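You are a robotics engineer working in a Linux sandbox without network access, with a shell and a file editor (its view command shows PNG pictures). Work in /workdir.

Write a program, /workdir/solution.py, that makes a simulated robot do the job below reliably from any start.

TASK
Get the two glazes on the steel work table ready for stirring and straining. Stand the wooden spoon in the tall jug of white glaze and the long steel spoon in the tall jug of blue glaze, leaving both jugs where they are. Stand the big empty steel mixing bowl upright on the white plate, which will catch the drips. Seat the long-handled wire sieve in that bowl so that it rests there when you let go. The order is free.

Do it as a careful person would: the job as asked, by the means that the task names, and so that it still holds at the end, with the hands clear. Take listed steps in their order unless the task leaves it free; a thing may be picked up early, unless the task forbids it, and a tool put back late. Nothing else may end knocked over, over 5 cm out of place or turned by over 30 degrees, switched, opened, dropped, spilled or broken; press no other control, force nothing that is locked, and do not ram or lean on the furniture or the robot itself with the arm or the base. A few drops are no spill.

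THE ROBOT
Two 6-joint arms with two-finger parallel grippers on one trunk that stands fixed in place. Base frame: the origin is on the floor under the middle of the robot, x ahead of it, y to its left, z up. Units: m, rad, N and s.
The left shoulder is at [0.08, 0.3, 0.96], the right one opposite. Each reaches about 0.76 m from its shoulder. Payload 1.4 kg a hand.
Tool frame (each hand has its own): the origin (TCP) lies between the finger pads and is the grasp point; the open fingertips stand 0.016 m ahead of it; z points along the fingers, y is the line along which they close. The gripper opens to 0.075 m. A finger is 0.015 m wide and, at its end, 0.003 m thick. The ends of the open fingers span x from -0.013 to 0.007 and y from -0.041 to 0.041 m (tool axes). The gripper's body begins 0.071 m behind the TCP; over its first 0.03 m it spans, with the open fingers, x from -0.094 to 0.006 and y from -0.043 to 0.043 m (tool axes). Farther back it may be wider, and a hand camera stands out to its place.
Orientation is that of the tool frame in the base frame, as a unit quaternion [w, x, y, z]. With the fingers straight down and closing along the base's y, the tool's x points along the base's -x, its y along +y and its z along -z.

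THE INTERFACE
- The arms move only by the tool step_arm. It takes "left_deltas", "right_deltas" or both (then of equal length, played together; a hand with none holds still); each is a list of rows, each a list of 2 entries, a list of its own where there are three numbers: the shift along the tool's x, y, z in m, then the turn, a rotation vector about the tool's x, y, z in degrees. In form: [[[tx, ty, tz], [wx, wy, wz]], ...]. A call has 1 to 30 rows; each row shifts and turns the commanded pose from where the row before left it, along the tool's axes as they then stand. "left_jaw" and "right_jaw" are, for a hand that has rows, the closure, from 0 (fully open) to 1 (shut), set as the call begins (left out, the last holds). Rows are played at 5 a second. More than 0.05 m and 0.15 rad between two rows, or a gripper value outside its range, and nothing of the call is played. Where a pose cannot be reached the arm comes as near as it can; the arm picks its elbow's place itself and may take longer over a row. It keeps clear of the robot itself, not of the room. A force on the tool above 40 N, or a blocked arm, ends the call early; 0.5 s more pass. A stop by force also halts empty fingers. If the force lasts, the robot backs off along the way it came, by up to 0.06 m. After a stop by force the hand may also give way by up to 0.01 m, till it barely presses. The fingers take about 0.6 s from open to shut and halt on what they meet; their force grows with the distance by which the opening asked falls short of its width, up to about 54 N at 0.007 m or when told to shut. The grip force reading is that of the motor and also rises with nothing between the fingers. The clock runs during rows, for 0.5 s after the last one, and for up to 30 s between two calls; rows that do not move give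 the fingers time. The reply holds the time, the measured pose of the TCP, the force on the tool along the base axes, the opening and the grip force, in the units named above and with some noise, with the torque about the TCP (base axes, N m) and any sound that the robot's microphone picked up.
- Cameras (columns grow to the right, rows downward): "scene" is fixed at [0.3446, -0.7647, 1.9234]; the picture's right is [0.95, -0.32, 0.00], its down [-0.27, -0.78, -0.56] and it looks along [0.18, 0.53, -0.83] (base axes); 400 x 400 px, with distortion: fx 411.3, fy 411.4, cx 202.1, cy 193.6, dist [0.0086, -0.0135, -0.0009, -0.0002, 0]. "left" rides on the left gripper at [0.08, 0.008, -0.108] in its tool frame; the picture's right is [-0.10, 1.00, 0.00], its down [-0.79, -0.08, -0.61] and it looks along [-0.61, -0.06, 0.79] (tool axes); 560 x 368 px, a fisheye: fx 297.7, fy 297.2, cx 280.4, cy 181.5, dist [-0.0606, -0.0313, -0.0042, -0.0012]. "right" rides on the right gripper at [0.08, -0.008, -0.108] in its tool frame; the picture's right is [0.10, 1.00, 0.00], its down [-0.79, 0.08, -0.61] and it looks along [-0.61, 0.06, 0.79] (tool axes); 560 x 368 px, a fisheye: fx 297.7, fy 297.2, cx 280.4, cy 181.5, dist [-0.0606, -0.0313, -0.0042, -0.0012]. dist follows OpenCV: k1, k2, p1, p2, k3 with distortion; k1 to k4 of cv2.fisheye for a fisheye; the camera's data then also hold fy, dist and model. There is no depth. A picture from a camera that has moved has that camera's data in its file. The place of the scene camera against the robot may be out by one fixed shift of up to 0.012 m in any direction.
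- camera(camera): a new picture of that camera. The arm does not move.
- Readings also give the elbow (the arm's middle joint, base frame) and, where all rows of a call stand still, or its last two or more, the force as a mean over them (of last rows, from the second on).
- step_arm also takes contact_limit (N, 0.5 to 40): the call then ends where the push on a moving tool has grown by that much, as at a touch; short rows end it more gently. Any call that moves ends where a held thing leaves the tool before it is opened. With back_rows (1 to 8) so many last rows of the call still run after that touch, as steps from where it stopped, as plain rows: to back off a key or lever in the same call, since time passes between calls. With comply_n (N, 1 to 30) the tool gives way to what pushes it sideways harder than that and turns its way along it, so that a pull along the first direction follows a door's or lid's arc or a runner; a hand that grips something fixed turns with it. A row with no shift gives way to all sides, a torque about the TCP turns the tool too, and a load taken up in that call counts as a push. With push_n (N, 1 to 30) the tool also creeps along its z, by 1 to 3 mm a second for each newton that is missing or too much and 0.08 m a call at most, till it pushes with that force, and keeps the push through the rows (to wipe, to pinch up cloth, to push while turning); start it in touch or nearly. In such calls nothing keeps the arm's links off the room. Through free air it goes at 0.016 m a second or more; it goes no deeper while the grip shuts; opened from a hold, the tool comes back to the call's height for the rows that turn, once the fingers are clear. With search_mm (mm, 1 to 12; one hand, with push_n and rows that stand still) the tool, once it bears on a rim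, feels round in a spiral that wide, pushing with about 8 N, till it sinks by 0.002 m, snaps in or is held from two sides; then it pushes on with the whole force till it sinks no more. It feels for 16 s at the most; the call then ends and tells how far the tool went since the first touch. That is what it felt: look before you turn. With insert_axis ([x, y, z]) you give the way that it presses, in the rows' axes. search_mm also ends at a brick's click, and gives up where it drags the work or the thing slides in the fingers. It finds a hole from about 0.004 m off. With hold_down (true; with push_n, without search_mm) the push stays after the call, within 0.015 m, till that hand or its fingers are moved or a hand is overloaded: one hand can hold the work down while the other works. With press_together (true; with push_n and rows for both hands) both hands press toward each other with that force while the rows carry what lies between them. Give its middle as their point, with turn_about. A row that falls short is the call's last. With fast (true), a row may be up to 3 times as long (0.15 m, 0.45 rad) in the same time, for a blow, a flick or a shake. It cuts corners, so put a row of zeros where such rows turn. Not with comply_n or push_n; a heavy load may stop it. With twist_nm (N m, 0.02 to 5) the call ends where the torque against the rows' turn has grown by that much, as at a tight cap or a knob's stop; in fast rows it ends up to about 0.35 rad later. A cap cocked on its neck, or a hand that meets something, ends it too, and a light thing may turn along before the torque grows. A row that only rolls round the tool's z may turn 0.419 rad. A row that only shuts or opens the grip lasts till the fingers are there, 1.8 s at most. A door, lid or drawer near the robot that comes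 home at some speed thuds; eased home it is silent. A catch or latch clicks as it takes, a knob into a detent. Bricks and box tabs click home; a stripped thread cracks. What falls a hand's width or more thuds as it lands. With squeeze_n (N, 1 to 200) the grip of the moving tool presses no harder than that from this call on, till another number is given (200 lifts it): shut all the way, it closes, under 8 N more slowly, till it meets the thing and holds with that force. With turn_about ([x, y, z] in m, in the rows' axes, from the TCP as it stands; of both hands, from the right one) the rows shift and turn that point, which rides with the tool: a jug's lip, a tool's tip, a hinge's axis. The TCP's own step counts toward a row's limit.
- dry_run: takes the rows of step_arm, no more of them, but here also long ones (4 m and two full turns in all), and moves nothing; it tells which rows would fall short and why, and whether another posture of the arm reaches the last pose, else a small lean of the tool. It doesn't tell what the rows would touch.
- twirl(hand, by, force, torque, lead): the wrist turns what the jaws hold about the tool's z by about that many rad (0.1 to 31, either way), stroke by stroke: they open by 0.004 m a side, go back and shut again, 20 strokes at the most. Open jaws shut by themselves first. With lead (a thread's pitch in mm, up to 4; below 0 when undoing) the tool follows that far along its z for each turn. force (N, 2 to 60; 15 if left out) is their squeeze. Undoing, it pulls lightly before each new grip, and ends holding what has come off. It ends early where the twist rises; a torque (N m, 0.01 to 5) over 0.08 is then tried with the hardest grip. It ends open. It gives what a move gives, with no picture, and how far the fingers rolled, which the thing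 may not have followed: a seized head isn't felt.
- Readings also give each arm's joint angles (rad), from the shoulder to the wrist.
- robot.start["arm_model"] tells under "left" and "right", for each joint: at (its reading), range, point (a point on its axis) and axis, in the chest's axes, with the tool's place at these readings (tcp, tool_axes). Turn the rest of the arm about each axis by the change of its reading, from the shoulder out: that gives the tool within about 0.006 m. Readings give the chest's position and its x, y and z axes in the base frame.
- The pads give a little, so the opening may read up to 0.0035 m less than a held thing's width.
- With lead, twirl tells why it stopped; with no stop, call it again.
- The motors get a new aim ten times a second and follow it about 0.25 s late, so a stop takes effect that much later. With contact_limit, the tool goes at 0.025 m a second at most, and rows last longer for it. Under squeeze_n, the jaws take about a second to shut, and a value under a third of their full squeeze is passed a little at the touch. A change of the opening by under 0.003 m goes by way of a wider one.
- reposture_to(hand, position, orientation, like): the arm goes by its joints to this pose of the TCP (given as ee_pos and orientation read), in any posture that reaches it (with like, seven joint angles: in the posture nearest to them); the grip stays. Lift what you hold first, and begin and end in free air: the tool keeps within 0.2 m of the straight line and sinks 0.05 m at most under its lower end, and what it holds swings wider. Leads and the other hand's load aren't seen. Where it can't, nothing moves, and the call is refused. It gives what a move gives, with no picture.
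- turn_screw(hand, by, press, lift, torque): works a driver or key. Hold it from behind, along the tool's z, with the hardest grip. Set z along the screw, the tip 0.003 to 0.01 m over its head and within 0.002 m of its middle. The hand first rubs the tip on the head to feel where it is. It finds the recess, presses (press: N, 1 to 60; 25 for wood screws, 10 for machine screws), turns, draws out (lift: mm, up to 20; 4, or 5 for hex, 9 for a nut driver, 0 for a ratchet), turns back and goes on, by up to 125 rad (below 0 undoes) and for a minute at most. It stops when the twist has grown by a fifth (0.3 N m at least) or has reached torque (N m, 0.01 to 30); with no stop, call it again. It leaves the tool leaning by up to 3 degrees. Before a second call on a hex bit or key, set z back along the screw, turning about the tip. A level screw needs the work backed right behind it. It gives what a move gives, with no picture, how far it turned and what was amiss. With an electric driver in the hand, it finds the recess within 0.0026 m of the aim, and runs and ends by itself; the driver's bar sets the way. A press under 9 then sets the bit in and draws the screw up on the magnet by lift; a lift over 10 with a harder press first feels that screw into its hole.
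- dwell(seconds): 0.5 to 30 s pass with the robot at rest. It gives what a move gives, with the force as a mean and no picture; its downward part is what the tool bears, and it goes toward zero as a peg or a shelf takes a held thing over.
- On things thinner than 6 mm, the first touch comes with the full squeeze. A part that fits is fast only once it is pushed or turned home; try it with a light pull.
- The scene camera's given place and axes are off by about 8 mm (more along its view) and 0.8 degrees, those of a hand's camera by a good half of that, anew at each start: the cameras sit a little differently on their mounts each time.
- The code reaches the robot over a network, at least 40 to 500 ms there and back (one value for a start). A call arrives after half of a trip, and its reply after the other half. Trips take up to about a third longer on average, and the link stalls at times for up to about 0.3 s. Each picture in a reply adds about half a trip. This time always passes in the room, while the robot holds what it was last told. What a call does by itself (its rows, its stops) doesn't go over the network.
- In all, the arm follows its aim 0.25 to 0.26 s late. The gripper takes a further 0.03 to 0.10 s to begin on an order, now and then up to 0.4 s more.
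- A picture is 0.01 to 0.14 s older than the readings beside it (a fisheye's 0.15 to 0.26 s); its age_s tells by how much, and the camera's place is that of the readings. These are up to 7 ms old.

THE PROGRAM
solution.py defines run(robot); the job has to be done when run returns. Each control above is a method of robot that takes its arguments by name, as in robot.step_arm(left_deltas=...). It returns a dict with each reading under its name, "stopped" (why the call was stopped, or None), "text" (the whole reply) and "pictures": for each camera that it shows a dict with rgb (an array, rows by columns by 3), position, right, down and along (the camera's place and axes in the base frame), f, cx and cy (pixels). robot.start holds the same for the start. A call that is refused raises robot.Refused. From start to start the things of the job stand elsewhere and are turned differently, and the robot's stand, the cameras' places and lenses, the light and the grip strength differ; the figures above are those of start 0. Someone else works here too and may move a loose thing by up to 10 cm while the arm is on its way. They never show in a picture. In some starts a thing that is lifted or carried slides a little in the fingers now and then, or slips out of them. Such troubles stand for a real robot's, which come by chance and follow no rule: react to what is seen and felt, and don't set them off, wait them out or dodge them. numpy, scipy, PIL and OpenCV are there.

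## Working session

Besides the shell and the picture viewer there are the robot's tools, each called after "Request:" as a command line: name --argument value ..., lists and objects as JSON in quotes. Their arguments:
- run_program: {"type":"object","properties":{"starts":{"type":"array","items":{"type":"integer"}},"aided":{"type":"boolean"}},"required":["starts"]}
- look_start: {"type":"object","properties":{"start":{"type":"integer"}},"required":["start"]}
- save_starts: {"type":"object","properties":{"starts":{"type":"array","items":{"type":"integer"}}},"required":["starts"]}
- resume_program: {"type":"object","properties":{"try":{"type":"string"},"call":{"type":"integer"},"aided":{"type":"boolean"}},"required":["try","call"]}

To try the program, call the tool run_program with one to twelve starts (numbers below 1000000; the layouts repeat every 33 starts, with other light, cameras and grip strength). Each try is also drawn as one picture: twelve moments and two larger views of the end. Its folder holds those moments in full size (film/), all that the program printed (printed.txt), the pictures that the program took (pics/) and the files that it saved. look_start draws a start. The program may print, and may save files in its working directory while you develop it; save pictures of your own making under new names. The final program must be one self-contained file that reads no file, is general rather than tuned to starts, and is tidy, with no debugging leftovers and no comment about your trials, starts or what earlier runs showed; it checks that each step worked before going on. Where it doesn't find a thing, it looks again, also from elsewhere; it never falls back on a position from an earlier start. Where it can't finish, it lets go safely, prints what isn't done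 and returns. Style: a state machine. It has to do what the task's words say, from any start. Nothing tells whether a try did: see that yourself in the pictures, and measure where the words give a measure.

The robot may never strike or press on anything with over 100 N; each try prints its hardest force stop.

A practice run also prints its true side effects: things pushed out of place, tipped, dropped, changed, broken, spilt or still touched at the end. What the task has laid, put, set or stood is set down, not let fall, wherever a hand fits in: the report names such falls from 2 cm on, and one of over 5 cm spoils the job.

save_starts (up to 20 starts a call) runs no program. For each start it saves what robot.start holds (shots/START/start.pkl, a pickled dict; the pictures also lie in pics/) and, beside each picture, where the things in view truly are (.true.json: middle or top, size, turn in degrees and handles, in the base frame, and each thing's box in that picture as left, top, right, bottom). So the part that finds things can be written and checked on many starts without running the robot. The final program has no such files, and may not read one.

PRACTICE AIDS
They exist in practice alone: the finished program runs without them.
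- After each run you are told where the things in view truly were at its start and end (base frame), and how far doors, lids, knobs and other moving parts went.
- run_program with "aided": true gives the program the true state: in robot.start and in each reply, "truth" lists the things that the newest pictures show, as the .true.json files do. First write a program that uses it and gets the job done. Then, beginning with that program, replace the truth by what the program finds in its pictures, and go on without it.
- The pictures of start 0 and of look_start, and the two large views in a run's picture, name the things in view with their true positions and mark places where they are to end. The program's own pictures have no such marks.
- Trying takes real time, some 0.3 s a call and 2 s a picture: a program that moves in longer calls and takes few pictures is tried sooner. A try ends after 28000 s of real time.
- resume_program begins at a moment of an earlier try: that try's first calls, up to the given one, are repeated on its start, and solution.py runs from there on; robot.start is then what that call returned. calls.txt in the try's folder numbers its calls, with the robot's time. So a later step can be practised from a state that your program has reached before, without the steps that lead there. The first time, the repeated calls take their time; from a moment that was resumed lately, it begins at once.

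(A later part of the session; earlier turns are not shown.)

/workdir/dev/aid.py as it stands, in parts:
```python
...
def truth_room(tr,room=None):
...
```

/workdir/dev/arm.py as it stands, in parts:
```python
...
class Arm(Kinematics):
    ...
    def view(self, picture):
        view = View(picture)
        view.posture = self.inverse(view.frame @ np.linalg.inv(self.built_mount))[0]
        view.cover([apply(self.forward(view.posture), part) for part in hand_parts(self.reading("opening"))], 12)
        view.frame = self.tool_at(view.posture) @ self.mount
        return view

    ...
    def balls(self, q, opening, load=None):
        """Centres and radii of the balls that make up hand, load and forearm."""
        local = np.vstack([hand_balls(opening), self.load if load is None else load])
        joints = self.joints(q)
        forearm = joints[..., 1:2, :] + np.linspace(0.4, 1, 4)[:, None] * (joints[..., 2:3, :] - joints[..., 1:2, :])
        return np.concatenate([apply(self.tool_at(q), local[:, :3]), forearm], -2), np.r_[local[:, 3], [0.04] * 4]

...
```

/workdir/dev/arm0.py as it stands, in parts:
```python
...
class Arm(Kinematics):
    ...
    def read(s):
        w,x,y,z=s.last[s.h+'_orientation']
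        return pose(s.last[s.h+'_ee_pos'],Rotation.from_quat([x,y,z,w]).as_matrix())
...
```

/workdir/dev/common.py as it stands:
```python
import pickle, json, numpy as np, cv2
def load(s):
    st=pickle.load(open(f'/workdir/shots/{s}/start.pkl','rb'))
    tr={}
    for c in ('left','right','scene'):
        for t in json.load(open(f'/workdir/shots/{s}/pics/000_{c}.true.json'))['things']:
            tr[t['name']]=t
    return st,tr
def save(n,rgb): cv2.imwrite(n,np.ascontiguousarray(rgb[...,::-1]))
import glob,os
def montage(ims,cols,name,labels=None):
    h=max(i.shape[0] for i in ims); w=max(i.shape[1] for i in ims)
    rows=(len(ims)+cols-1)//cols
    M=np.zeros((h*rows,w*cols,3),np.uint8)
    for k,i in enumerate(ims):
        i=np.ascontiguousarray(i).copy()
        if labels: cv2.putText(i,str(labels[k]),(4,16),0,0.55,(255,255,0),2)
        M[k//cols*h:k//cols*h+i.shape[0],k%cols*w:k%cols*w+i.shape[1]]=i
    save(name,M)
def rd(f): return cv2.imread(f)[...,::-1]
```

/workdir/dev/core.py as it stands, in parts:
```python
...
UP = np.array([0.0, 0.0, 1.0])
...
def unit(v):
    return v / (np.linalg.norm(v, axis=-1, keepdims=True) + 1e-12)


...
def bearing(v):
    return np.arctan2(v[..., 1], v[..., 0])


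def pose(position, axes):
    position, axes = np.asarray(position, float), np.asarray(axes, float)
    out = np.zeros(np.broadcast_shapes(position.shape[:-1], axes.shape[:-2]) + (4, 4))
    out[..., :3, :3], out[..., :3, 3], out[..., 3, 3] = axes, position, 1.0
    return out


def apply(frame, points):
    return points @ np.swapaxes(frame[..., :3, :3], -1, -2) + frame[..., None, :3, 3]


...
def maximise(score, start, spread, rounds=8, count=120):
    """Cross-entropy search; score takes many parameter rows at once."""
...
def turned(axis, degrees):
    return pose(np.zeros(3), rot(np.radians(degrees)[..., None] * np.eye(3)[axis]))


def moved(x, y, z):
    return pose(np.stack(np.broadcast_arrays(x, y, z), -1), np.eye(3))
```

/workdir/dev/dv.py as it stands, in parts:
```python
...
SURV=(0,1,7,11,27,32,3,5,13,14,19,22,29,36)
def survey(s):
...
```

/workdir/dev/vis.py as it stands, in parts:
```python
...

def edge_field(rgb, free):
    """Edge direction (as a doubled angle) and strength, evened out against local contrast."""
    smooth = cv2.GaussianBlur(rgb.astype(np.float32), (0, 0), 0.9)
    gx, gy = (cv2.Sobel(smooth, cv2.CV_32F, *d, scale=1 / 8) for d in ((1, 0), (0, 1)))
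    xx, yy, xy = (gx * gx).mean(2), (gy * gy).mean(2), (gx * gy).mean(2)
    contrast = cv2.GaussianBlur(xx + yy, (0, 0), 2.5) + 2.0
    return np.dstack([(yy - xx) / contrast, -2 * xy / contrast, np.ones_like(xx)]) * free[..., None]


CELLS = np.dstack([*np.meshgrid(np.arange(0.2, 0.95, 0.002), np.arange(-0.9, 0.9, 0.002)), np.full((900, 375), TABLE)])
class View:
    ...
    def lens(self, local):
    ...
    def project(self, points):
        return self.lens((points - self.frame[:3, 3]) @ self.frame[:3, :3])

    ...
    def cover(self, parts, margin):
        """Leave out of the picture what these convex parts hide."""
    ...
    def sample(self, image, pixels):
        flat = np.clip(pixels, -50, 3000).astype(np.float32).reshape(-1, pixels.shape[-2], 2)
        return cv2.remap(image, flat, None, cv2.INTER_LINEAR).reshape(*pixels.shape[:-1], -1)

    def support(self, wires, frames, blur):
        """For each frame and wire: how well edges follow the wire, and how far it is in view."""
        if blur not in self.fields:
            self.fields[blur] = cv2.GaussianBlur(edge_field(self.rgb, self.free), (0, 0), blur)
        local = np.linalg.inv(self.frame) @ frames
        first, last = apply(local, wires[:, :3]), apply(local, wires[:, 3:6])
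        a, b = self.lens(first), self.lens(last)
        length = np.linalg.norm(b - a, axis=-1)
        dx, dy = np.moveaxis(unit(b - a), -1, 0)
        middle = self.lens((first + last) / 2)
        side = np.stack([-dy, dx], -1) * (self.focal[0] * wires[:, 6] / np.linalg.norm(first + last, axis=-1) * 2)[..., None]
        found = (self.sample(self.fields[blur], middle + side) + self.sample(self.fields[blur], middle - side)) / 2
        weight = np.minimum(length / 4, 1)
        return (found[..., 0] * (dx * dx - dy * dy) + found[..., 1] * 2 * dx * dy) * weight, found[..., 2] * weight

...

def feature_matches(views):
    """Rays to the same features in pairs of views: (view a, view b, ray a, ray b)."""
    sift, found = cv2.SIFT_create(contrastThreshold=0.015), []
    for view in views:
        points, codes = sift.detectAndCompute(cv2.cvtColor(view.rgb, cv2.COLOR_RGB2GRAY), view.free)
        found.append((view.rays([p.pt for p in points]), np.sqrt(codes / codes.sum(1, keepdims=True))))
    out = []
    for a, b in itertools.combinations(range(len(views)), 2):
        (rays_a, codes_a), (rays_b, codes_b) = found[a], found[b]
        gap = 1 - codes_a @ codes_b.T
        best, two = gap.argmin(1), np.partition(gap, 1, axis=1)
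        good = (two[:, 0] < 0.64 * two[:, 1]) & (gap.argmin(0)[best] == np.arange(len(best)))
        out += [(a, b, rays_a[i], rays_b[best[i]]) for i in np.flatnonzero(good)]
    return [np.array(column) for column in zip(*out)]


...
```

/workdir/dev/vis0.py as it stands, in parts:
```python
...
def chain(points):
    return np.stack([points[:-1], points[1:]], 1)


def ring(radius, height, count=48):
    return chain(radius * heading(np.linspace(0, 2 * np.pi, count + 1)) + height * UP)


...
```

View /workdir/dev/m.png

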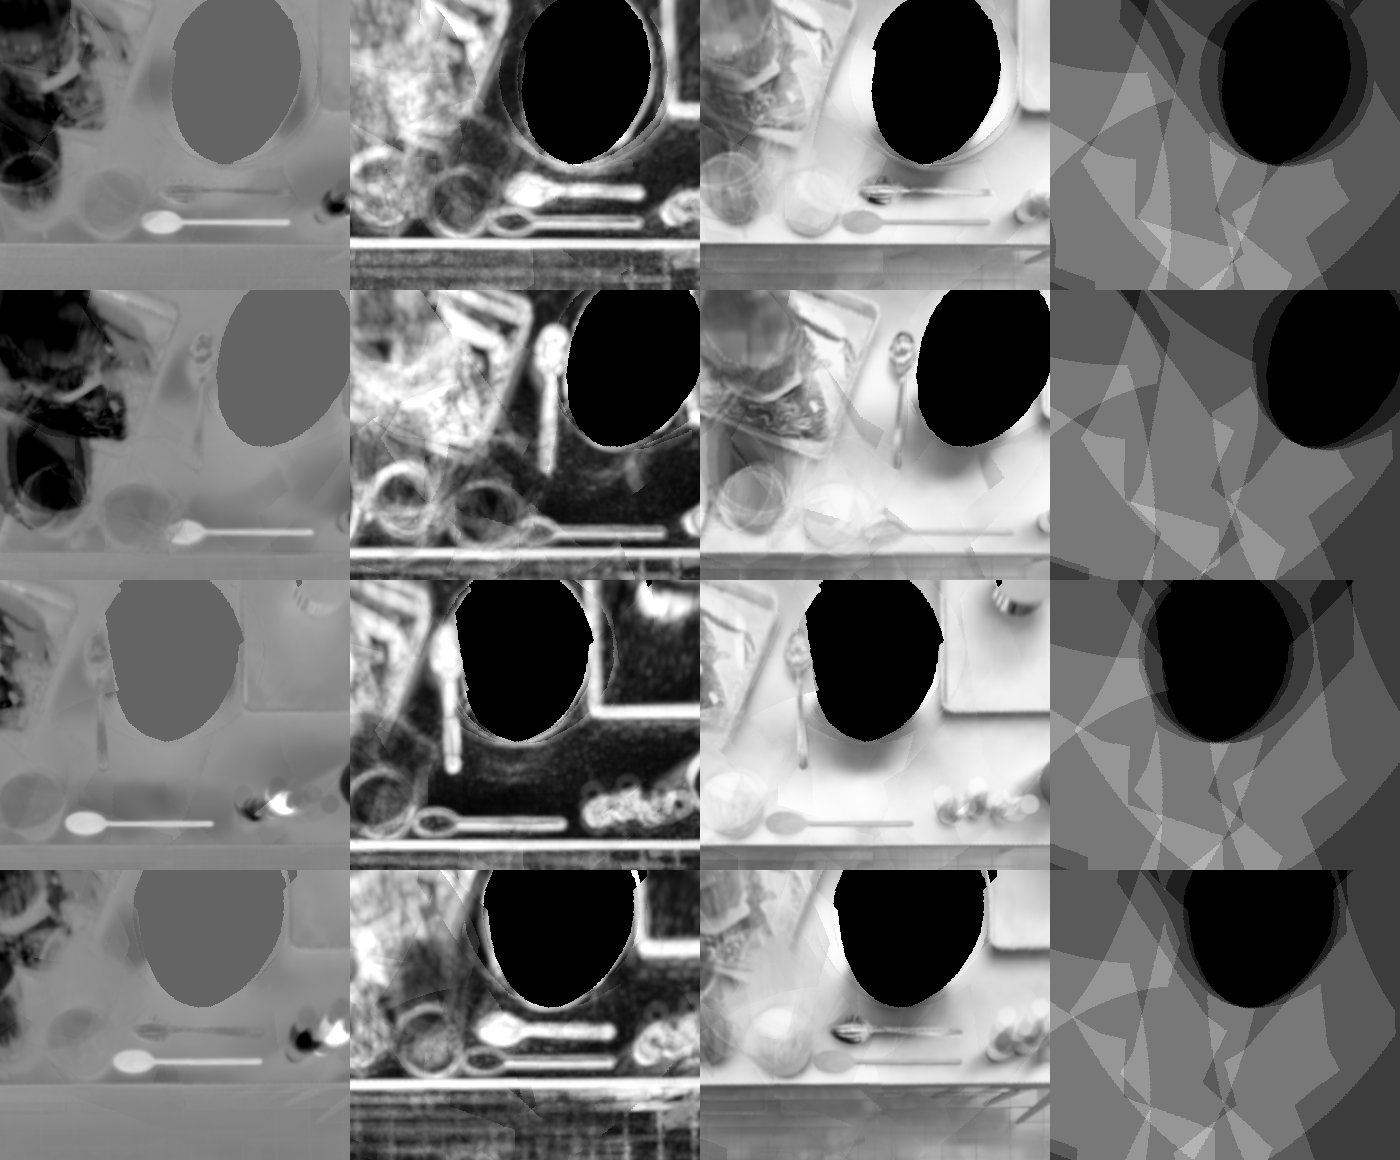

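```bash
cd /workdir/dev; python - <<'E'
s=open('vis.py').read()
a=s.index('def edge_field'); b=s.index('CELLS =')
s=s[:a]+'''EDGE, WARM, BUSY = 0, 2, 3


def cue_field(rgb, free):
    """Per pixel: the edge's direction (as a doubled angle), warmth of colour, fine detail, and whether it counts."""
    smooth = cv2.GaussianBlur(rgb.astype(np.float32), (0, 0), 0.9)
    sharp = smooth - cv2.GaussianBlur(smooth, (0, 0), 5.0)
    gx, gy = (cv2.Sobel(sharp, cv2.CV_32F, *d, scale=1 / 8) for d in ((1, 0), (0, 1)))
    xx, yy, xy = (gx * gx).mean(2), (gy * gy).mean(2), (gx * gy).mean(2)
    contrast = cv2.GaussianBlur(xx + yy, (0, 0), 2.5) + 2.0
    light = np.log(smooth + 20)
    detail = light.mean(2) - cv2.GaussianBlur(light.mean(2), (0, 0), 2.0)
    detail = np.sqrt(cv2.GaussianBlur(detail * detail, (0, 0), 1.5))
    return np.dstack([(yy - xx) / contrast, -2 * xy / contrast, 2.5 * (light[..., 0] - light[..., 2]),
                      2.5 * detail / (detail + 0.04), np.ones_like(xx)]) * free[..., None]


'''+s[b:]
a=s.index('    def support(self'); b=s.index('def feature_matches')
s=s[:a]+'''    def support(self, probes, frames, blur):
        """For each frame and probe: how well the picture bears the probe out, and how far it is in view."""
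        if blur not in self.fields:
            self.fields[blur] = cv2.GaussianBlur(cue_field(self.rgb, self.free), (0, 0), blur)
        local, cue = np.linalg.inv(self.frame) @ frames, probes[:, 7]
        first, last = apply(local, probes[:, :3]), apply(local, probes[:, 3:6])
        a, b = self.lens(first), self.lens(last)
        dx, dy = np.moveaxis(unit(b - a), -1, 0)
        side = np.stack([-dy, dx], -1) * (2 * self.focal[0] * probes[:, 6] / np.linalg.norm(first + last, axis=-1))[..., None]
        edge = (cue == EDGE)[:, None]
        one = self.sample(self.fields[blur], np.where(edge, (a + b) / 2 + side, a))
        two = self.sample(self.fields[blur], np.where(edge, (a + b) / 2 - side, b))
        both, step = (one + two) / 2, one * two[..., 4:] - two * one[..., 4:]
        weight = np.minimum(np.linalg.norm(b - a, axis=-1) / 3, 1)
        agree = np.select([cue == EDGE, cue == WARM], [both[..., 0] * (dx * dx - dy * dy) + both[..., 1] * 2 * dx * dy,
                                                      np.tanh(step[..., WARM])], step[..., BUSY])
        return agree * weight, np.where(cue == EDGE, both[..., 4], one[..., 4] * two[..., 4]) * weight

    def from_above(self, height):
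        """The cues over the table's top, as if all in the picture lay at this height."""
        if ("above", height) not in self.fields:
            pixels = self.project(CELLS + height * UP)
            free = self.sample(self.free, pixels)[..., 0] & (np.linalg.norm(np.gradient(pixels, axis=0), axis=-1) > 0.4)
            field = cue_field(self.sample(cv2.GaussianBlur(self.rgb, (0, 0), 0.6), pixels), free)
            self.fields["above", height] = cv2.GaussianBlur(field, (0, 0), 1.8)[::2, ::2].copy()
        return self.fields["above", height]


'''+s[b:]
open('vis.py','w').write(s)
E
cat > outl.py <<'E'


def wires(segments, radius=0.0, gap=0.012):
    """Probes (end, end, radius, cue) for edges along these segments, or on both sides of a wire of this radius."""
    pieces = np.vstack([chain(np.linspace(a, b, int(np.linalg.norm(b - a) / gap) + 2)) for a, b in segments])
    return np.column_stack([pieces.reshape(-1, 6), np.tile([radius, EDGE], (len(pieces), 1))])


def steps(cue, more, less):
    """Probes for pairs of points, of which the first shows more of the cue."""
    return np.column_stack([more, less, np.tile([0.0, cue], (len(more), 1))])


def oval(centre, length, width, height):
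    return ring(1.0, 0.0, 20)[[*range(9), *range(11, 20)]] * [length, width, 0] + [centre, 0, height]


def mirrored(points):
    return np.vstack([chain(points), chain(points) * [1, -1, 1]])


def spoon_looks(cue, edges, end, centre, length, width):
    axis = np.linspace((end + 0.006, 0, 0.005), (centre - length - 0.02, 0, 0.012), 14)
    head = oval(centre, 0.62 * length, 0.62 * width, 0.012)[:, 0]
    round_head = oval(centre, length + 0.018, width + 0.018, 0.005)[:, 0]
    return [edges, wires(oval(centre, length, width, 0.012), 0.0, 0.02), steps(cue, head, round_head),
            steps(cue, axis, axis + [0, 0.025, 0]), steps(cue, axis, axis - [0, 0.025, 0]),
            steps(cue, axis[[0, 0, 1, 1]], axis[[0, 1, 0, 1]] - [0.035, 0, 0])]


def sieve_looks():
    handle = mirrored([(0.085, 0.019, 0), (0.116, 0.0095, 0), (0.221, 0.012, 0), (0.229, 0.0085, 0), (0.232, 0, 0)])
    ear = mirrored([(-0.086, 0.014, 0), (-0.103, 0.012, 0), (-0.11, 0, 0)])
    parts = [*np.split(wires(ring(0.085, 0.0), 0.002), 2), np.vstack([wires(handle, 0.0018), wires(ear, 0.0015, 0.02)])]
    for part in parts:
        part[:, [2, 5]] = 0.079 - 0.1 * part[:, [0, 3]]
    return parts


def jug_looks(radius, height, surface, level):
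    return [*np.split(wires(ring(radius, height), 0.001), 3), wires(ring(surface, level, 32), 0.0, 0.02)]


class Looks:
    """Parts, each made of probes, by which a thing is known in pictures."""

    def __init__(self, parts):
        self.probes = np.vstack(parts)
        self.parts = np.repeat(np.eye(len(parts)), [len(part) for part in parts], 0)

    def evidence(self, views, frames, blur):
        return np.sum([np.array(view.support(self.probes, frames, blur)) @ self.parts for view in views], 0)

    def match(self, views, frames, blur):
        agree, seen = self.evidence(views, frames, blur).sum(-1)
        return agree / (seen + 0.3 * len(self.probes))

    def belief(self, views, frames):
        """High only where all the parts show: about 0.5 and more for the thing itself."""
        agree, seen = self.evidence(views, frames, 1.5)
        return np.exp(np.log(np.maximum(agree / (seen + 0.3 * self.parts.sum(0)), 0) + 0.03).mean(-1))

    def refine(self, views, place, spread, blurs=(4.0, 1.5, 1.5)):
        """The best of the frames place(row), for rows of about this spread round zero."""
        row, spread = np.zeros(len(spread)), np.array(spread, float)
        views = [view for view in views if view.support(self.probes, place(row[None]), blurs[0])[1].mean() > 0.05]
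        for step, blur in enumerate(blurs if views else ()):
            row = maximise(lambda rows: self.match(views, place(rows), blur) - 0.01 * ((rows / spread) ** 2).sum(1),
                           row, spread / 2.5 ** step, 3, 12 * len(spread) + 18)
        return place(row[None])[0]

    def likely_places(self, views, yaws, count, allowed):
        """Frames on the table where the upper probes agree best with the views."""
        top = self.probes[self.probes[:, 2] > self.probes[:, 2].max() - 0.04]
        field = np.sum([view.from_above(round(top[:, 2].mean(), 2)) for view in views], 0)
        seen = field[..., 4:]
        field = np.dstack([field[..., :2] / np.sqrt(2 * seen + 2), field[..., 2:4] / (seen + 1e-3)])
        cells, cue, scores = CELLS[::2, ::2], np.int32(top[:, 7]), []
        for yaw in yaws:
            a, b = (apply(turned(2, yaw), ends) / 0.004 + 60 for ends in (top[:, :3], top[:, 3:6]))
            across = 2 * bearing(b - a)
            side = np.cross(unit(b - a), UP) * top[:, 6:7] / 0.004
            kernel = np.zeros((121, 121, 4), np.float32)
            for place, channel, weight in [((a + b) / 2 + sign * side, channel, 0.5 * (cue == EDGE) * wave(across))
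                                           for sign in (1, -1) for channel, wave in enumerate((np.cos, np.sin))] + [
                                               (a, cue, 1.0 * (cue != EDGE)), (b, cue, -1.0 * (cue != EDGE))]:
                np.add.at(kernel, (np.int32(place[:, 1] + 0.5), np.int32(place[:, 0] + 0.5), channel), weight)
            scores.append(sum(cv2.filter2D(field[..., i], -1, kernel[..., i]) for i in {0, 1, *cue}))
        scores, places = np.where(allowed(cells) & (seen[..., 0] > 0.5), scores, -np.inf), []
        for _ in range(count):
            turn, row, column = np.unravel_index(scores.argmax(), scores.shape)
            places.append(pose(cells[row, column], np.eye(3)) @ turned(2, yaws[turn]))
            alike = np.cos(np.radians(np.subtract(yaws, yaws[turn]))) > 0.9
            scores[alike, max(row - 10, 0):row + 11, max(column - 10, 0):column + 11] = -np.inf
        return places


def on_table(frame):
    return lambda rows: moved(rows[:, 0], rows[:, 1], 0) @ frame @ turned(2, rows[:, 2])


STEEL_HANDLE = [(-0.133, 0.002, 0.002), (-0.127, 0.008, 0.002), (-0.08, 0.008, 0.008), (0.05, 0.004, 0.018)]
LOOKS = {
    BOWL: Looks([*np.split(wires(ring(0.1243, 0.122, 72), 0.0025), 4), wires(ring(0.057, 0.005, 16), 0.0, 0.03)]),
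    PLATE: Looks([*np.split(wires(ring(0.1275, 0.025, 72)), 4), steps(BUSY, ring(0.1275, 0.025, 16)[:, 0], ring(0.05, 0.005, 16)[:, 0])]),
    BLUE: Looks(jug_looks(0.0644, 0.2, 0.056, 0.063) + [steps(WARM, ring(0.12, 0.0, 12)[:, 0], ring(0.035, 0.063, 12)[:, 0])]),
    WHITE: Looks(jug_looks(0.067, 0.202, 0.061, 0.042)),
    SIEVE: Looks(sieve_looks()),
    WOODEN: Looks(spoon_looks(WARM, wires(chain([(-0.148, 0, 0.006), (0.064, 0, 0.008)]), 0.0055, 0.008), -0.149, 0.107, 0.044, 0.024)),
    STEEL: Looks(spoon_looks(BUSY, wires(mirrored(STEEL_HANDLE)), -0.134, 0.094, 0.04, 0.028)),
}
E
cat > v1.py <<'E'
from dv import *
import sys
from multiprocessing import Pool
cv2.setNumThreads(1)
def one(s):
    st,tr,A,V=survey(s); room=truth_room(tr); views=V['right']+V['left']; out={}
    for name in (BOWL,PLATE,BLUE,WHITE,SIEVE,WOODEN,STEEL):
        t0=time.time(); o=LOOKS[name]
        yaws=np.arange(0,360,5.0) if name in (SIEVE,WOODEN,STEEL) else [0.0]
        P=o.likely_places(views,yaws,5,lambda c:c[...,0]>0); t1=time.time()
        R=np.array([o.refine(views,on_table(p),(0.006,0.006,3)) for p in P]); B=o.belief(views,R); T=room.things.get(name,moved(.465,.11,.9))
        e=(R-T)[:,:2,3]*1000; a=np.degrees(bearing(R[:,:3,0]@T[:3,:3]))*(len(yaws)>1); ok=(np.linalg.norm(e,axis=1)<20)&(abs(a)<10)
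        i=np.argmax(B*ok); j=np.argmax(B*~ok)
        out[name]='%2d: #%d %.2f %s %2.0f / %.2f %s %.0f  %.1fs'%(s,i if ok.any() else -1,B[i]*ok.any(),e[i].round(),a[i],B[j],e[j].round(),a[j],time.time()-t0)
        if name==BOWL:
            for v in views: v.cover([apply(R[B.argmax()],SHAPES[BOWL].balls[:,:3])],2)
    return out
if __name__=='__main__':
    with Pool(2) as p: O=p.map(one,[int(a) for a in sys.argv[1:]] or SURV)
    for n in O[0]:
        print(n)
        for k in range(0,len(O),2): print('  '+''.join('%-62s'%o[n] for o in O[k:k+2]))
E
export OMP_NUM_THREADS=1 OPENBLAS_NUM_THREADS=1; time python v1.py
```

```text
mixing bowl
   0: #0 0.63 [-1.  4.] -0 / 0.28 [ 60. 843.] -0  3.2s           1: #0 0.55 [-5.  1.] -0 / 0.24 [-182.  566.] -0  4.1s        
   7: #0 0.69 [-6.  4.] -0 / 0.25 [ 55. 827.] -0  3.5s          11: #0 0.66 [-8.  4.] -0 / 0.27 [ 67. 831.] -0  3.3s          
  27: #0 0.65 [-2.  0.]  0 / 0.21 [-209.  610.] 0  3.1s         32: #0 0.74 [-5.  1.] -0 / 0.25 [-18.  41.] -0  3.1s          
   3: #0 0.71 [-12.  -2.] -0 / 0.21 [-178.  574.] -0  3.1s       5: #0 0.67 [-8.  2.] -0 / 0.20 [-176.  562.] -0  3.2s        
  13: #0 0.63 [-3.  6.] -0 / 0.26 [120. 432.] -0  3.3s          14: #0 0.61 [-2.  4.] -0 / 0.24 [-183.  572.] -0  3.3s        
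  19: #0 0.64 [-7. -0.] -0 / 0.26 [-42.   1.] -0  3.1s          22: #0 0.51 [-8.  3.] -0 / 0.41 [-28.   4.] -0  3.1s          
  29: #0 0.61 [-2. -3.] -0 / 0.21 [-168.  608.] -0  3.1s        36: #0 0.70 [-6. -6.] -0 / 0.24 [ 62. 831.] -0  3.3s          
plate
   0: #0 0.83 [-9.  5.] -0 / 0.43 [  8. 635.] -0  3.5s           1: #0 0.98 [-7. -5.] -0 / 0.55 [ -3. -21.] -0  3.3s          
   7: #0 0.91 [-9.  4.] -0 / 0.39 [ 10. 622.] -0  3.3s          11: #0 0.76 [-3. -4.] -0 / 0.39 [ 18. 618.] -0  3.1s          
  27: #0 0.89 [-6. -1.] -0 / 0.48 [ 19. 630.] -0  3.2s          32: #0 0.73 [-5.  4.] -0 / 0.30 [-7. 38.] -0  3.1s            
   3: #0 0.89 [-7.  2.] -0 / 0.41 [ 11. 624.] -0  3.3s           5: #0 0.98 [-9. -6.] -0 / 0.44 [  7. 634.] -0  3.2s          
  13: #0 0.81 [-4.  6.] -0 / 0.34 [29. -0.] -0  3.1s            14: #0 0.90 [-7.  1.] -0 / 0.45 [-10.  23.] -0  3.4s          
  19: #0 0.83 [ -2. -12.] -0 / 0.30 [ 27. 626.] -0  3.1s        22: #0 0.79 [-6.  2.] -0 / 0.38 [  5. -40.] -0  3.3s          
  29: #0 0.67 [-3.  7.]  0 / 0.29 [ 17. 238.] -0  3.1s          36: #0 1.08 [-6. -0.] -0 / 0.42 [ 13. 624.] -0  3.2s          
blue jug
   0: #0 0.45 [-2.  5.] -0 / 0.31 [ -29. -150.] -0  1.9s         1: #0 0.45 [-3. -1.] -0 / 0.23 [ -25. -151.] -0  2.0s        
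   7: #0 0.60 [-2.  4.] -0 / 0.32 [ -26. -151.] -0  1.9s        11: #0 0.55 [-2. -5.] -0 / 0.30 [ -29. -158.] -0  1.9s        
  27: #0 0.56 [-0. -2.] -0 / 0.30 [ -28. -158.] -0  1.9s        32: #0 0.49 [-1.  6.] -0 / 0.34 [ -23. -150.] -0  2.0s        
   3: #0 0.46 [-6. -2.] -0 / 0.23 [-63. 505.] -0  1.8s           5: #0 0.59 [-5. -6.] -0 / 0.23 [ -29. -157.] -0  1.9s        
  13: #0 0.34 [-0.  6.] -0 / 0.25 [ -27. -151.] -0  2.0s        14: #0 0.41 [1. 3.] -0 / 0.25 [ -23. -148.] -0  2.1s          
  19: #0 0.55 [-3. -9.] -0 / 0.28 [ -26. -160.] -0  2.0s        22: #0 0.40 [-2. -2.] -0 / 0.25 [ -26. -164.] -0  2.1s        
  29: #0 0.52 [0. 4.] -0 / 0.32 [ -29. -157.] -0  1.9s          36: #0 0.58 [-0. -2.] -0 / 0.30 [ -29. -156.] -0  1.9s        
white jug
   0: #1 0.49 [-2.  4.]  0 / 0.42 [ 23. 162.] 0  0.5s            1: #1 0.47 [-1.  3.]  0 / 0.37 [ 22. 154.] 0  0.5s           
   7: #1 0.54 [-1.  4.]  0 / 0.52 [ 23. 161.] 0  0.4s           11: #1 0.51 [-3. -4.]  0 / 0.48 [ 23. 154.] 0  0.4s           
  27: #4 0.39 [-1. -1.]  0 / 0.55 [ 24. 154.] 0  0.4s           32: #1 0.49 [1. 3.]  0 / 0.46 [ 24. 162.] 0  0.4s             
   3: #-1 0.00 [ 20. 154.]  0 / 0.47 [ 20. 154.] 0  0.4s         5: #1 0.50 [-6. -4.]  0 / 0.55 [ 20. 150.] 0  0.5s           
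  13: #1 0.52 [-0.  5.]  0 / 0.35 [ 280. -507.] 0  0.4s         14: #1 0.47 [0. 5.]  0 / 0.38 [ 24. 160.] 0  0.6s             
  19: #1 0.46 [-3. -6.]  0 / 0.46 [ 23. 147.] 0  0.4s           22: #3 0.31 [ -3. -10.]  0 / 0.38 [ 23. 151.] 0  0.5s         
  29: #4 0.34 [-4.  2.]  0 / 0.55 [ 25. 162.] 0  0.4s           36: #3 0.43 [-5. -1.]  0 / 0.58 [ 23. 155.] 0  0.4s           
sieve
   0: #0 0.60 [-8.  4.]  3 / 0.37 [-9.  1.] 147  2.9s            1: #0 0.61 [ 3. -0.]  0 / 0.35 [10. -1.] 146  2.5s           
   7: #0 0.69 [-3. -0.] -0 / 0.41 [-3. -1.] 71  2.4s            11: #0 0.72 [1. 2.] -0 / 0.40 [1. 3.] 34  3.0s                
  27: #0 0.58 [-3.  0.] -1 / 0.44 [9. 3.] 102  2.5s             32: #1 0.53 [-8. -0.]  0 / 0.44 [-1.  0.] 106  2.8s           
   3: #0 0.69 [-4. -0.]  1 / 0.38 [-1.  1.] -40  2.5s            5: #0 0.63 [-5.  3.] -0 / 0.54 [-5. -0.] 103  2.8s           
  13: #0 0.49 [-8.  9.]  0 / 0.29 [ -25. -375.] 177  2.7s       14: #0 0.49 [-8.  3.]  0 / 0.38 [-9.  2.] 88  2.8s            
  19: #0 0.65 [ 2. -2.] -0 / 0.34 [2. 6.] -163  2.5s            22: #0 0.67 [-3.  2.]  1 / 0.44 [-4.  2.] 33  2.7s            
  29: #0 0.41 [-6.  2.] -0 / 0.26 [ -40. -483.] 29  2.6s        36: #0 0.71 [-2. -2.]  0 / 0.33 [-0. -1.] -40  2.7s           
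wooden spoon
   0: #0 0.78 [-3.  4.]  0 / 0.51 [ -3. -24.] 1  2.9s            1: #0 0.76 [-4.  3.]  0 / 0.52 [ -4. -28.] 0  3.2s           
   7: #0 0.80 [-5.  2.]  0 / 0.50 [-4. -7.] -180  2.9s          11: #0 0.74 [-5.  2.]  0 / 0.46 [-5. -6.] 180  3.1s           
  27: #0 0.67 [-6. -0.]  0 / 0.36 [ -5. -41.] 180  3.1s         32: #0 0.80 [-8.  0.] -0 / 0.48 [-8. -5.] -180  3.0s          
   3: #0 0.75 [-15.  -2.]  0 / 0.47 [-15. -11.] -180  3.0s       5: #0 0.76 [-9.  0.]  0 / 0.46 [-9. -8.] 180  3.1s           
  13: #0 0.81 [-3.  7.]  0 / 0.53 [ -3. -21.] 1  3.4s           14: #0 0.78 [-4.  4.]  0 / 0.48 [-4. -6.] -180  3.2s          
  19: #0 0.74 [-5. -2.]  0 / 0.47 [ -5. -10.] 180  3.0s         22: #0 0.69 [3. 1.] -0 / 0.40 [ 4. 35.] -1  3.1s              
  29: #0 0.70 [-5. -0.]  0 / 0.42 [ -5. -10.] -180  2.8s        36: #0 0.75 [-10.  -3.] -0 / 0.49 [-10. -11.] 180  3.0s       
steel spoon
   0: #0 0.83 [-0.  5.] -0 / 0.63 [-121.  811.] 0  2.2s          1: #0 0.92 [-3.  3.] -1 / 0.48 [-106.  248.] -176  1.6s      
   7: #0 0.90 [-4.  2.] -1 / 0.58 [-116.  718.] -10  2.4s       11: #0 0.84 [-5.  3.] -1 / 0.55 [-105.  819.] 2  1.7s         
  27: #-1 0.00 [-309.  733.] 97 / 0.60 [-309.  733.] 97  1.5s   32: #1 0.77 [-2.  2.]  2 / 0.57 [ -28. -418.] -92  1.7s       
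   3: #0 0.75 [-12.  -2.] -1 / 0.51 [-113.  719.] -10  1.5s      5: #0 0.82 [-7.  0.] -0 / 0.60 [-114.  798.] 2  1.7s         
  13: #0 0.89 [-1.  7.] -0 / 0.56 [-116.  724.] -10  1.6s       14: #0 0.90 [-1.  3.] -1 / 0.53 [-106.  264.] -175  1.8s      
  19: #1 0.81 [-5. -1.] -1 / 0.50 [-104.  256.] -175  1.7s      22: #0 0.77 [-0.  3.] -1 / 0.68 [-113.  806.] 1  1.6s         
  29: #0 0.83 [-2. -1.] -1 / 0.53 [-114.  742.] -10  1.5s       36: #0 0.79 [-7. -3.] -1 / 0.57 [-112.  718.] -10  1.7s       
real	2m14.080s
user	3m25.693s
sys	0m12.075s
```

```bash
cd /workdir/dev; wc -l *.py; cat core.py shapes.py
```

```text
    20 a.py
    74 a1.py
    91 a2.py
    13 aid.py
   125 arm.py
    36 arm0.py
     8 b.py
    59 ba.py
    48 ba2.py
    15 c.py
    38 cam.py
    20 common.py
   149 core.py
    20 d.py
    27 dv.py
     4 e.py
    13 e1.py
    20 e2.py
    15 e3.py
    33 e4.py
    19 e5.py
    33 f.py
    34 f2.py
    40 g.py
    22 g2.py
    26 g3.py
    29 g4.py
    15 h.py
     8 i.py
    22 j.py
    20 k.py
    55 kin.py
    15 l.py
    41 lib.py
    45 lib0.py
    12 mm.py
     6 mont.py
   111 outl.py
    17 p1.py
   176 plan.py
   131 shapes.py
    10 t.py
    22 v1.py
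    15 v2.py
    12 v3.py
    17 v4.py
   154 vis.py
   150 vis0.py
  2085 total
import itertools

import cv2
import numpy as np
from scipy.spatial.transform import Rotation

UP = np.array([0.0, 0.0, 1.0])
TABLE = 0.90
OPEN = 0.075


def rot(vector):
    return Rotation.from_rotvec(np.reshape(vector, (-1, 3))).as_matrix().reshape(*np.shape(vector), 3)


def rotvec(matrix):
    return Rotation.from_matrix(matrix).as_rotvec()


def unit(v):
    return v / (np.linalg.norm(v, axis=-1, keepdims=True) + 1e-12)


def dot(a, b):
    return np.sum(a * b, axis=-1)


def heading(angle):
    angle = np.asarray(angle, float)
    return np.stack([np.cos(angle), np.sin(angle), np.zeros_like(angle)], -1)


def bearing(v):
    return np.arctan2(v[..., 1], v[..., 0])


def pose(position, axes):
    position, axes = np.asarray(position, float), np.asarray(axes, float)
    out = np.zeros(np.broadcast_shapes(position.shape[:-1], axes.shape[:-2]) + (4, 4))
    out[..., :3, :3], out[..., :3, 3], out[..., 3, 3] = axes, position, 1.0
    return out


def apply(frame, points):
    return points @ np.swapaxes(frame[..., :3, :3], -1, -2) + frame[..., None, :3, 3]


def shifted(frame, by):
    out = np.array(frame)
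    out[..., :3, 3] += by
    return out


def blend(a, b, t):
    turn = rotvec(a[:3, :3].T @ b[:3, :3])
    return pose(a[:3, 3] + np.outer(t, b[:3, 3] - a[:3, 3]), a[:3, :3] @ rot(np.outer(t, turn)))


def camera_pose(picture):
    axes = np.column_stack([picture["right"], picture["down"], picture["along"]])
    return pose(picture["position"], rot(rotvec(axes)))


class Kinematics:
    """A posture is (azimuth, lean, bend, wrist, swing, roll), shoulder to hand."""

    def __init__(self, start, hand):
        model, used = start["arm_model"][hand], [0, 1, 3, 4, 5, 6]
        points = np.array(model["point"])[used] + start["chest position"]
        axes = np.array(model["axis"])[used]
        self.home = pose(np.add(model["tcp"], start["chest position"]),
                         rot(rotvec(np.transpose(model["tool_axes"]))))
        along = np.linalg.lstsq(np.column_stack([axes[4], -axes[5]]), points[5] - points[4], rcond=None)[0]
        centre = points[4] + along[0] * axes[4]
        self.base = np.array([points[0, 0], points[0, 1], points[1, 2]])
        self.links = np.linalg.norm(np.diff([self.base, *points[1:4], centre], axis=0), axis=1)
        self.tool = self.home[:3, :3].T @ (self.home[:3, 3] - centre)
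        side = np.sign(axes[0, 2])
        signs = np.array([side, 1, 1, 1, -side, side])
        ends = (np.array(model["range"])[used].T - np.array(model["at"])[used]) * signs
        self.low, self.high = np.sort(ends, axis=0) + self.inverse(self.home)[0]

    @staticmethod
    def tool_axes(azimuth, pitch, swing, roll):
        out, pitch, swing, roll = heading(azimuth), *(np.asarray(a)[..., None] for a in (pitch, swing, roll))
        z = np.cos(swing) * (np.sin(pitch) * out - np.cos(pitch) * UP) + np.sin(swing) * np.cross(UP, out)
        x0 = -np.cos(pitch) * out - np.sin(pitch) * UP
        x = np.cos(roll) * x0 + np.sin(roll) * np.cross(z, x0)
        return np.stack([x, np.cross(z, x), z], -1)

    def joints(self, q):
        """Shoulder, elbow, wrist and the point where the hand swings."""
        out = heading(q[..., 0])[..., None, :]
        angles = np.cumsum(q[..., 1:4], -1)[..., None]
        steps = self.links[1:, None] * (np.sin(angles) * out + np.cos(angles) * UP)
        return self.base + np.cumsum(np.concatenate([self.links[0] * out, steps], -2), -2)

    def forward(self, q):
        axes = self.tool_axes(q[..., 0], np.pi - q[..., 1:4].sum(-1), q[..., 4], q[..., 5])
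        return pose(self.joints(q)[..., 3, :] + axes @ self.tool, axes)

    def inverse(self, frame):
        """The posture for a pose, and the reach that is left over (m)."""
        offset, upper, fore, short = self.links
        centre = frame[..., :3, 3] - frame[..., :3, :3] @ self.tool - self.base
        azimuth = bearing(centre)
        out, x, z = heading(azimuth), frame[..., :3, 0], frame[..., :3, 2]
        pitch = np.arctan2(dot(z, out), -z[..., 2])
        swing = np.arcsin(np.clip(dot(z, np.cross(UP, out)), -1, 1))
        ahead = dot(centre, out) - offset - short * np.sin(pitch)
        above = centre[..., 2] + short * np.cos(pitch)
        span = np.hypot(ahead, above)
        bend = np.arccos(np.clip((span ** 2 - upper ** 2 - fore ** 2) / (2 * upper * fore), -1, 1))
        lean = np.arctan2(ahead, above) - np.arctan2(fore * np.sin(bend), upper + fore * np.cos(bend))
        x0 = -np.cos(pitch)[..., None] * out - np.sin(pitch)[..., None] * UP
        roll = np.arctan2(dot(np.cross(x0, x), z), dot(x0, x))
        q = np.stack([azimuth, lean, bend, np.pi - pitch - lean - bend, swing, roll], -1)
        return q, upper + fore - span

    def aim(self, azimuth, radius, height, pitch, swing, roll):
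        """The pose with the TCP at this place round the base; angles in degrees."""
        azimuth, *angles = np.radians([azimuth, pitch, swing, roll])
        aside = (self.tool_axes(0.0, *angles) @ self.tool)[1]
        place = self.base * [1, 1, 0] + radius * heading(azimuth) + height * UP
        return pose(place, self.tool_axes(azimuth - np.arcsin(aside / radius), *angles))


def maximise(score, start, spread, rounds=8, count=120):
    """Cross-entropy search; score takes many parameter rows at once."""
    random = np.random.default_rng(0)
    mean, cover = np.array(start, float), np.diag(np.square(spread))
    for _ in range(rounds):
        rows = np.vstack([mean, random.multivariate_normal(mean, cover, count)])
        best = rows[np.argsort(-score(rows))[:count // 6]]
        cover = 0.75 * (best - mean).T @ (best - mean) / len(best) + 0.15 * cover
        mean = best.mean(0)
    return mean


def grid(*values):
    return [a.ravel() for a in np.meshgrid(*values, indexing="ij")]


def turned(axis, degrees):
    return pose(np.zeros(3), rot(np.radians(degrees)[..., None] * np.eye(3)[axis]))


def moved(x, y, z):
    return pose(np.stack(np.broadcast_arrays(x, y, z), -1), np.eye(3))


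def box_corners(xs, ys, zs):
    return np.array(list(itertools.product(xs, ys, zs)), float)


def chain(points):
    points = np.asarray(points, float)
    return np.stack([points[:-1], points[1:]], 1)


def ring(radius, height, count=48):
    return chain(radius * heading(np.linspace(0, 2 * np.pi, count + 1)) + height * UP)


def balls_along(a, b, radius, gap=0.02):
    count = int(np.linalg.norm(np.subtract(b, a)) / gap) + 2
    return np.linspace(np.append(a, radius), np.append(b, radius), count)


def signed_corner(a, b):
    return np.hypot(np.maximum(a, 0), np.maximum(b, 0)) + np.minimum(np.maximum(a, b), 0)


class Shape:
    """A round wall (radius, height pairs) and rods (end, end, radius), standing at the origin."""

    def __init__(self, wall=(), rods=()):
        self.wall, self.rods = np.reshape(wall, (-1, 2)), rods
        rings = [np.insert(ring(r, z, int(r / 0.006) + 1)[:, 0], 3, 0.0, 1) for r, z in wall]
        self.balls = np.vstack(rings + [balls_along(*rod) for rod in rods])
        self.radius = (np.linalg.norm(self.balls[:, :2], axis=1) + self.balls[:, 3]).max()
        self.top = (self.balls[:, 2] + self.balls[:, 3]).max()

    def distance(self, points, hollow):
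        out = np.ones(len(points))
        if len(self.wall):
            beside = np.hypot(points[:, 0], points[:, 1]) - np.interp(points[:, 2], *self.wall.T[::-1])
            out = signed_corner(abs(beside) if hollow else beside, points[:, 2] - self.wall[-1, 1])
        for a, b, radius in self.rods:
            way, offset = np.subtract(b, a), points - a
            along = np.clip(offset @ way / (way @ way), 0, 1)
            out = np.minimum(out, np.linalg.norm(offset - along[:, None] * way, axis=1) - radius)
        return out


def spoon_shape(length, width):
    end = length / 2
    head = [((end - 0.06, y, 0.01), (end - 0.025, y, 0.01), 0.01) for y in (0.01 - width / 2, width / 2 - 0.01)]
    return Shape(rods=[((0.006 - end, 0, 0.008), (end - 0.006, 0, 0.008), 0.006)] + head)


def jug_shape(radius):
    handle = [((-radius - 0.033, 0, 0.05), (-radius - 0.033, 0, 0.175), 0.01),
              ((-radius - 0.033, 0, 0.175), (-radius - 0.005, 0, 0.18), 0.01)]
    return Shape([(radius - 0.01, 0.0), (radius, 0.203)], handle)


BOWL, PLATE, SIEVE = "mixing bowl", "plate", "sieve"
WOODEN, STEEL, WHITE, BLUE = "wooden spoon", "steel spoon", "white jug", "blue jug"
LENGTH = {WOODEN: 0.299, STEEL: 0.268}
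SHAPES = {
    BOWL: Shape([(0.058, 0.0), (0.097, 0.04), (0.117, 0.085), (0.127, 0.125)]),
    PLATE: Shape([(0.07, 0.0), (0.128, 0.026)]),
    SIEVE: Shape([(0.035, 0.0), (0.072, 0.035), (0.087, 0.085)],
                 [((0.085, y, 0.072), (0.232, y, 0.056), 0.003) for y in (-0.011, 0.011)]
                 + [((-0.108, -0.012, 0.091), (-0.108, 0.012, 0.091), 0.004)]),
    WOODEN: spoon_shape(LENGTH[WOODEN], 0.048),
    STEEL: spoon_shape(LENGTH[STEEL], 0.057),
    WHITE: jug_shape(0.068),
    BLUE: jug_shape(0.065),
}
BOTTLE = Shape([(0.021, 0.0), (0.021, 0.085), (0.014, 0.1), (0.014, 0.116)])
STANDING_SPOON = Shape([(0.0, 0.19), (0.07, 0.2), (0.105, 0.28)])


def hand_balls(opening):
    """Balls (x, y, z, radius) that make up the hand, in the tool frame."""
    finger = []
    for z in (0.014, 0.0, -0.015, -0.03, -0.045, -0.06):
        radius = 0.002 + 0.13 * (0.014 - z)
        y, back = opening / 2 + radius, -0.013 - 0.93 * (0.016 - z)
        finger.append(balls_along((0.007 - radius, y, z), (back + radius, y, z), radius, 0.025))
    finger = np.vstack(finger)
    corners = box_corners((-0.089, 0.001), (-0.038, 0.038), (-0.076,))[[0, 1, 3, 2, 0]]
    body = [balls_along(a, b, 0.005, 0.025)[1:] for a, b in chain(corners)]
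    rear = np.insert(box_corners((-0.069, -0.019), (-0.02, 0.02), (-0.096,)), 3, 0.025, 1)
    wrist = balls_along((-0.044, 0, -0.13), (-0.044, 0, -0.19), 0.036, 0.04)
    camera = [*balls_along((0.02, 0, -0.12), (0.06, 0, -0.12), 0.008, 0.025), (0.088, 0, -0.12, 0.023)]
    return np.vstack([finger, finger * [1, -1, 1, 1], *body, rear, wrist, camera])


HAND_BODY = hand_balls(OPEN)[hand_balls(OPEN)[:, 2] < -0.07]


class Room:
    """What is known to stand on the table, and how far points keep clear of it."""

    CLUTTER = 0.15

    def __init__(self):
        self.things, self.bottles, self.standing, self.cleared = {}, [], {}, []

    def place(self, name, frame):
        self.things[name] = frame
        self.cleared.append((frame[:2, 3], SHAPES[name].radius + 0.025))

    def front(self):
        """How near to the robot the table surely reaches."""
        return min(self.things[jug][0, 3] for jug in (WHITE, BLUE)) - 0.04

    def clearance(self, points, radii, skip=(), hollow=()):
        """Points are (..., n, 3). Things farther than 0.06 m don't count."""
        flat, radii = points.reshape(-1, 3), np.broadcast_to(radii, points.shape[:-1]).ravel()
        out = np.full(len(flat), 0.06)
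        solids = [(SHAPES[n], frame, n in hollow) for n, frame in self.things.items() if n not in skip]
        solids += [(STANDING_SPOON, self.things[jug], False) for jug in self.standing.values()]
        solids += [(BOTTLE, frame, False) for frame in self.bottles]
        low = flat[:, 2] - radii - TABLE
        for shape, frame, empty in solids:
            near = np.flatnonzero((low < shape.top + 0.06)
                                  & (abs(flat[:, 1] - frame[1, 3]) < shape.radius + 0.06 + radii)
                                  & (abs(flat[:, 0] - frame[0, 3]) < shape.radius + 0.06 + radii))
            local = (flat[near] - frame[:3, 3]) @ frame[:3, :3]
            out[near] = np.minimum(out[near], shape.distance(local, empty) - radii[near])
        near = np.flatnonzero(low < self.CLUTTER + 0.06)
        back = max([self.things[jug][0, 3] + 0.12 for jug in (WHITE, BLUE) if jug in self.things], default=0.0)
        free = np.max([back - flat[near, 0]] + [radius - np.linalg.norm(flat[near, :2] - centre, axis=1)
                                                for centre, radius in self.cleared], axis=0)
        out[near] = np.minimum(out[near], signed_corner(free - radii[near] + 0.02, low[near] - self.CLUTTER))
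        return out.reshape(points.shape[:-1])
```

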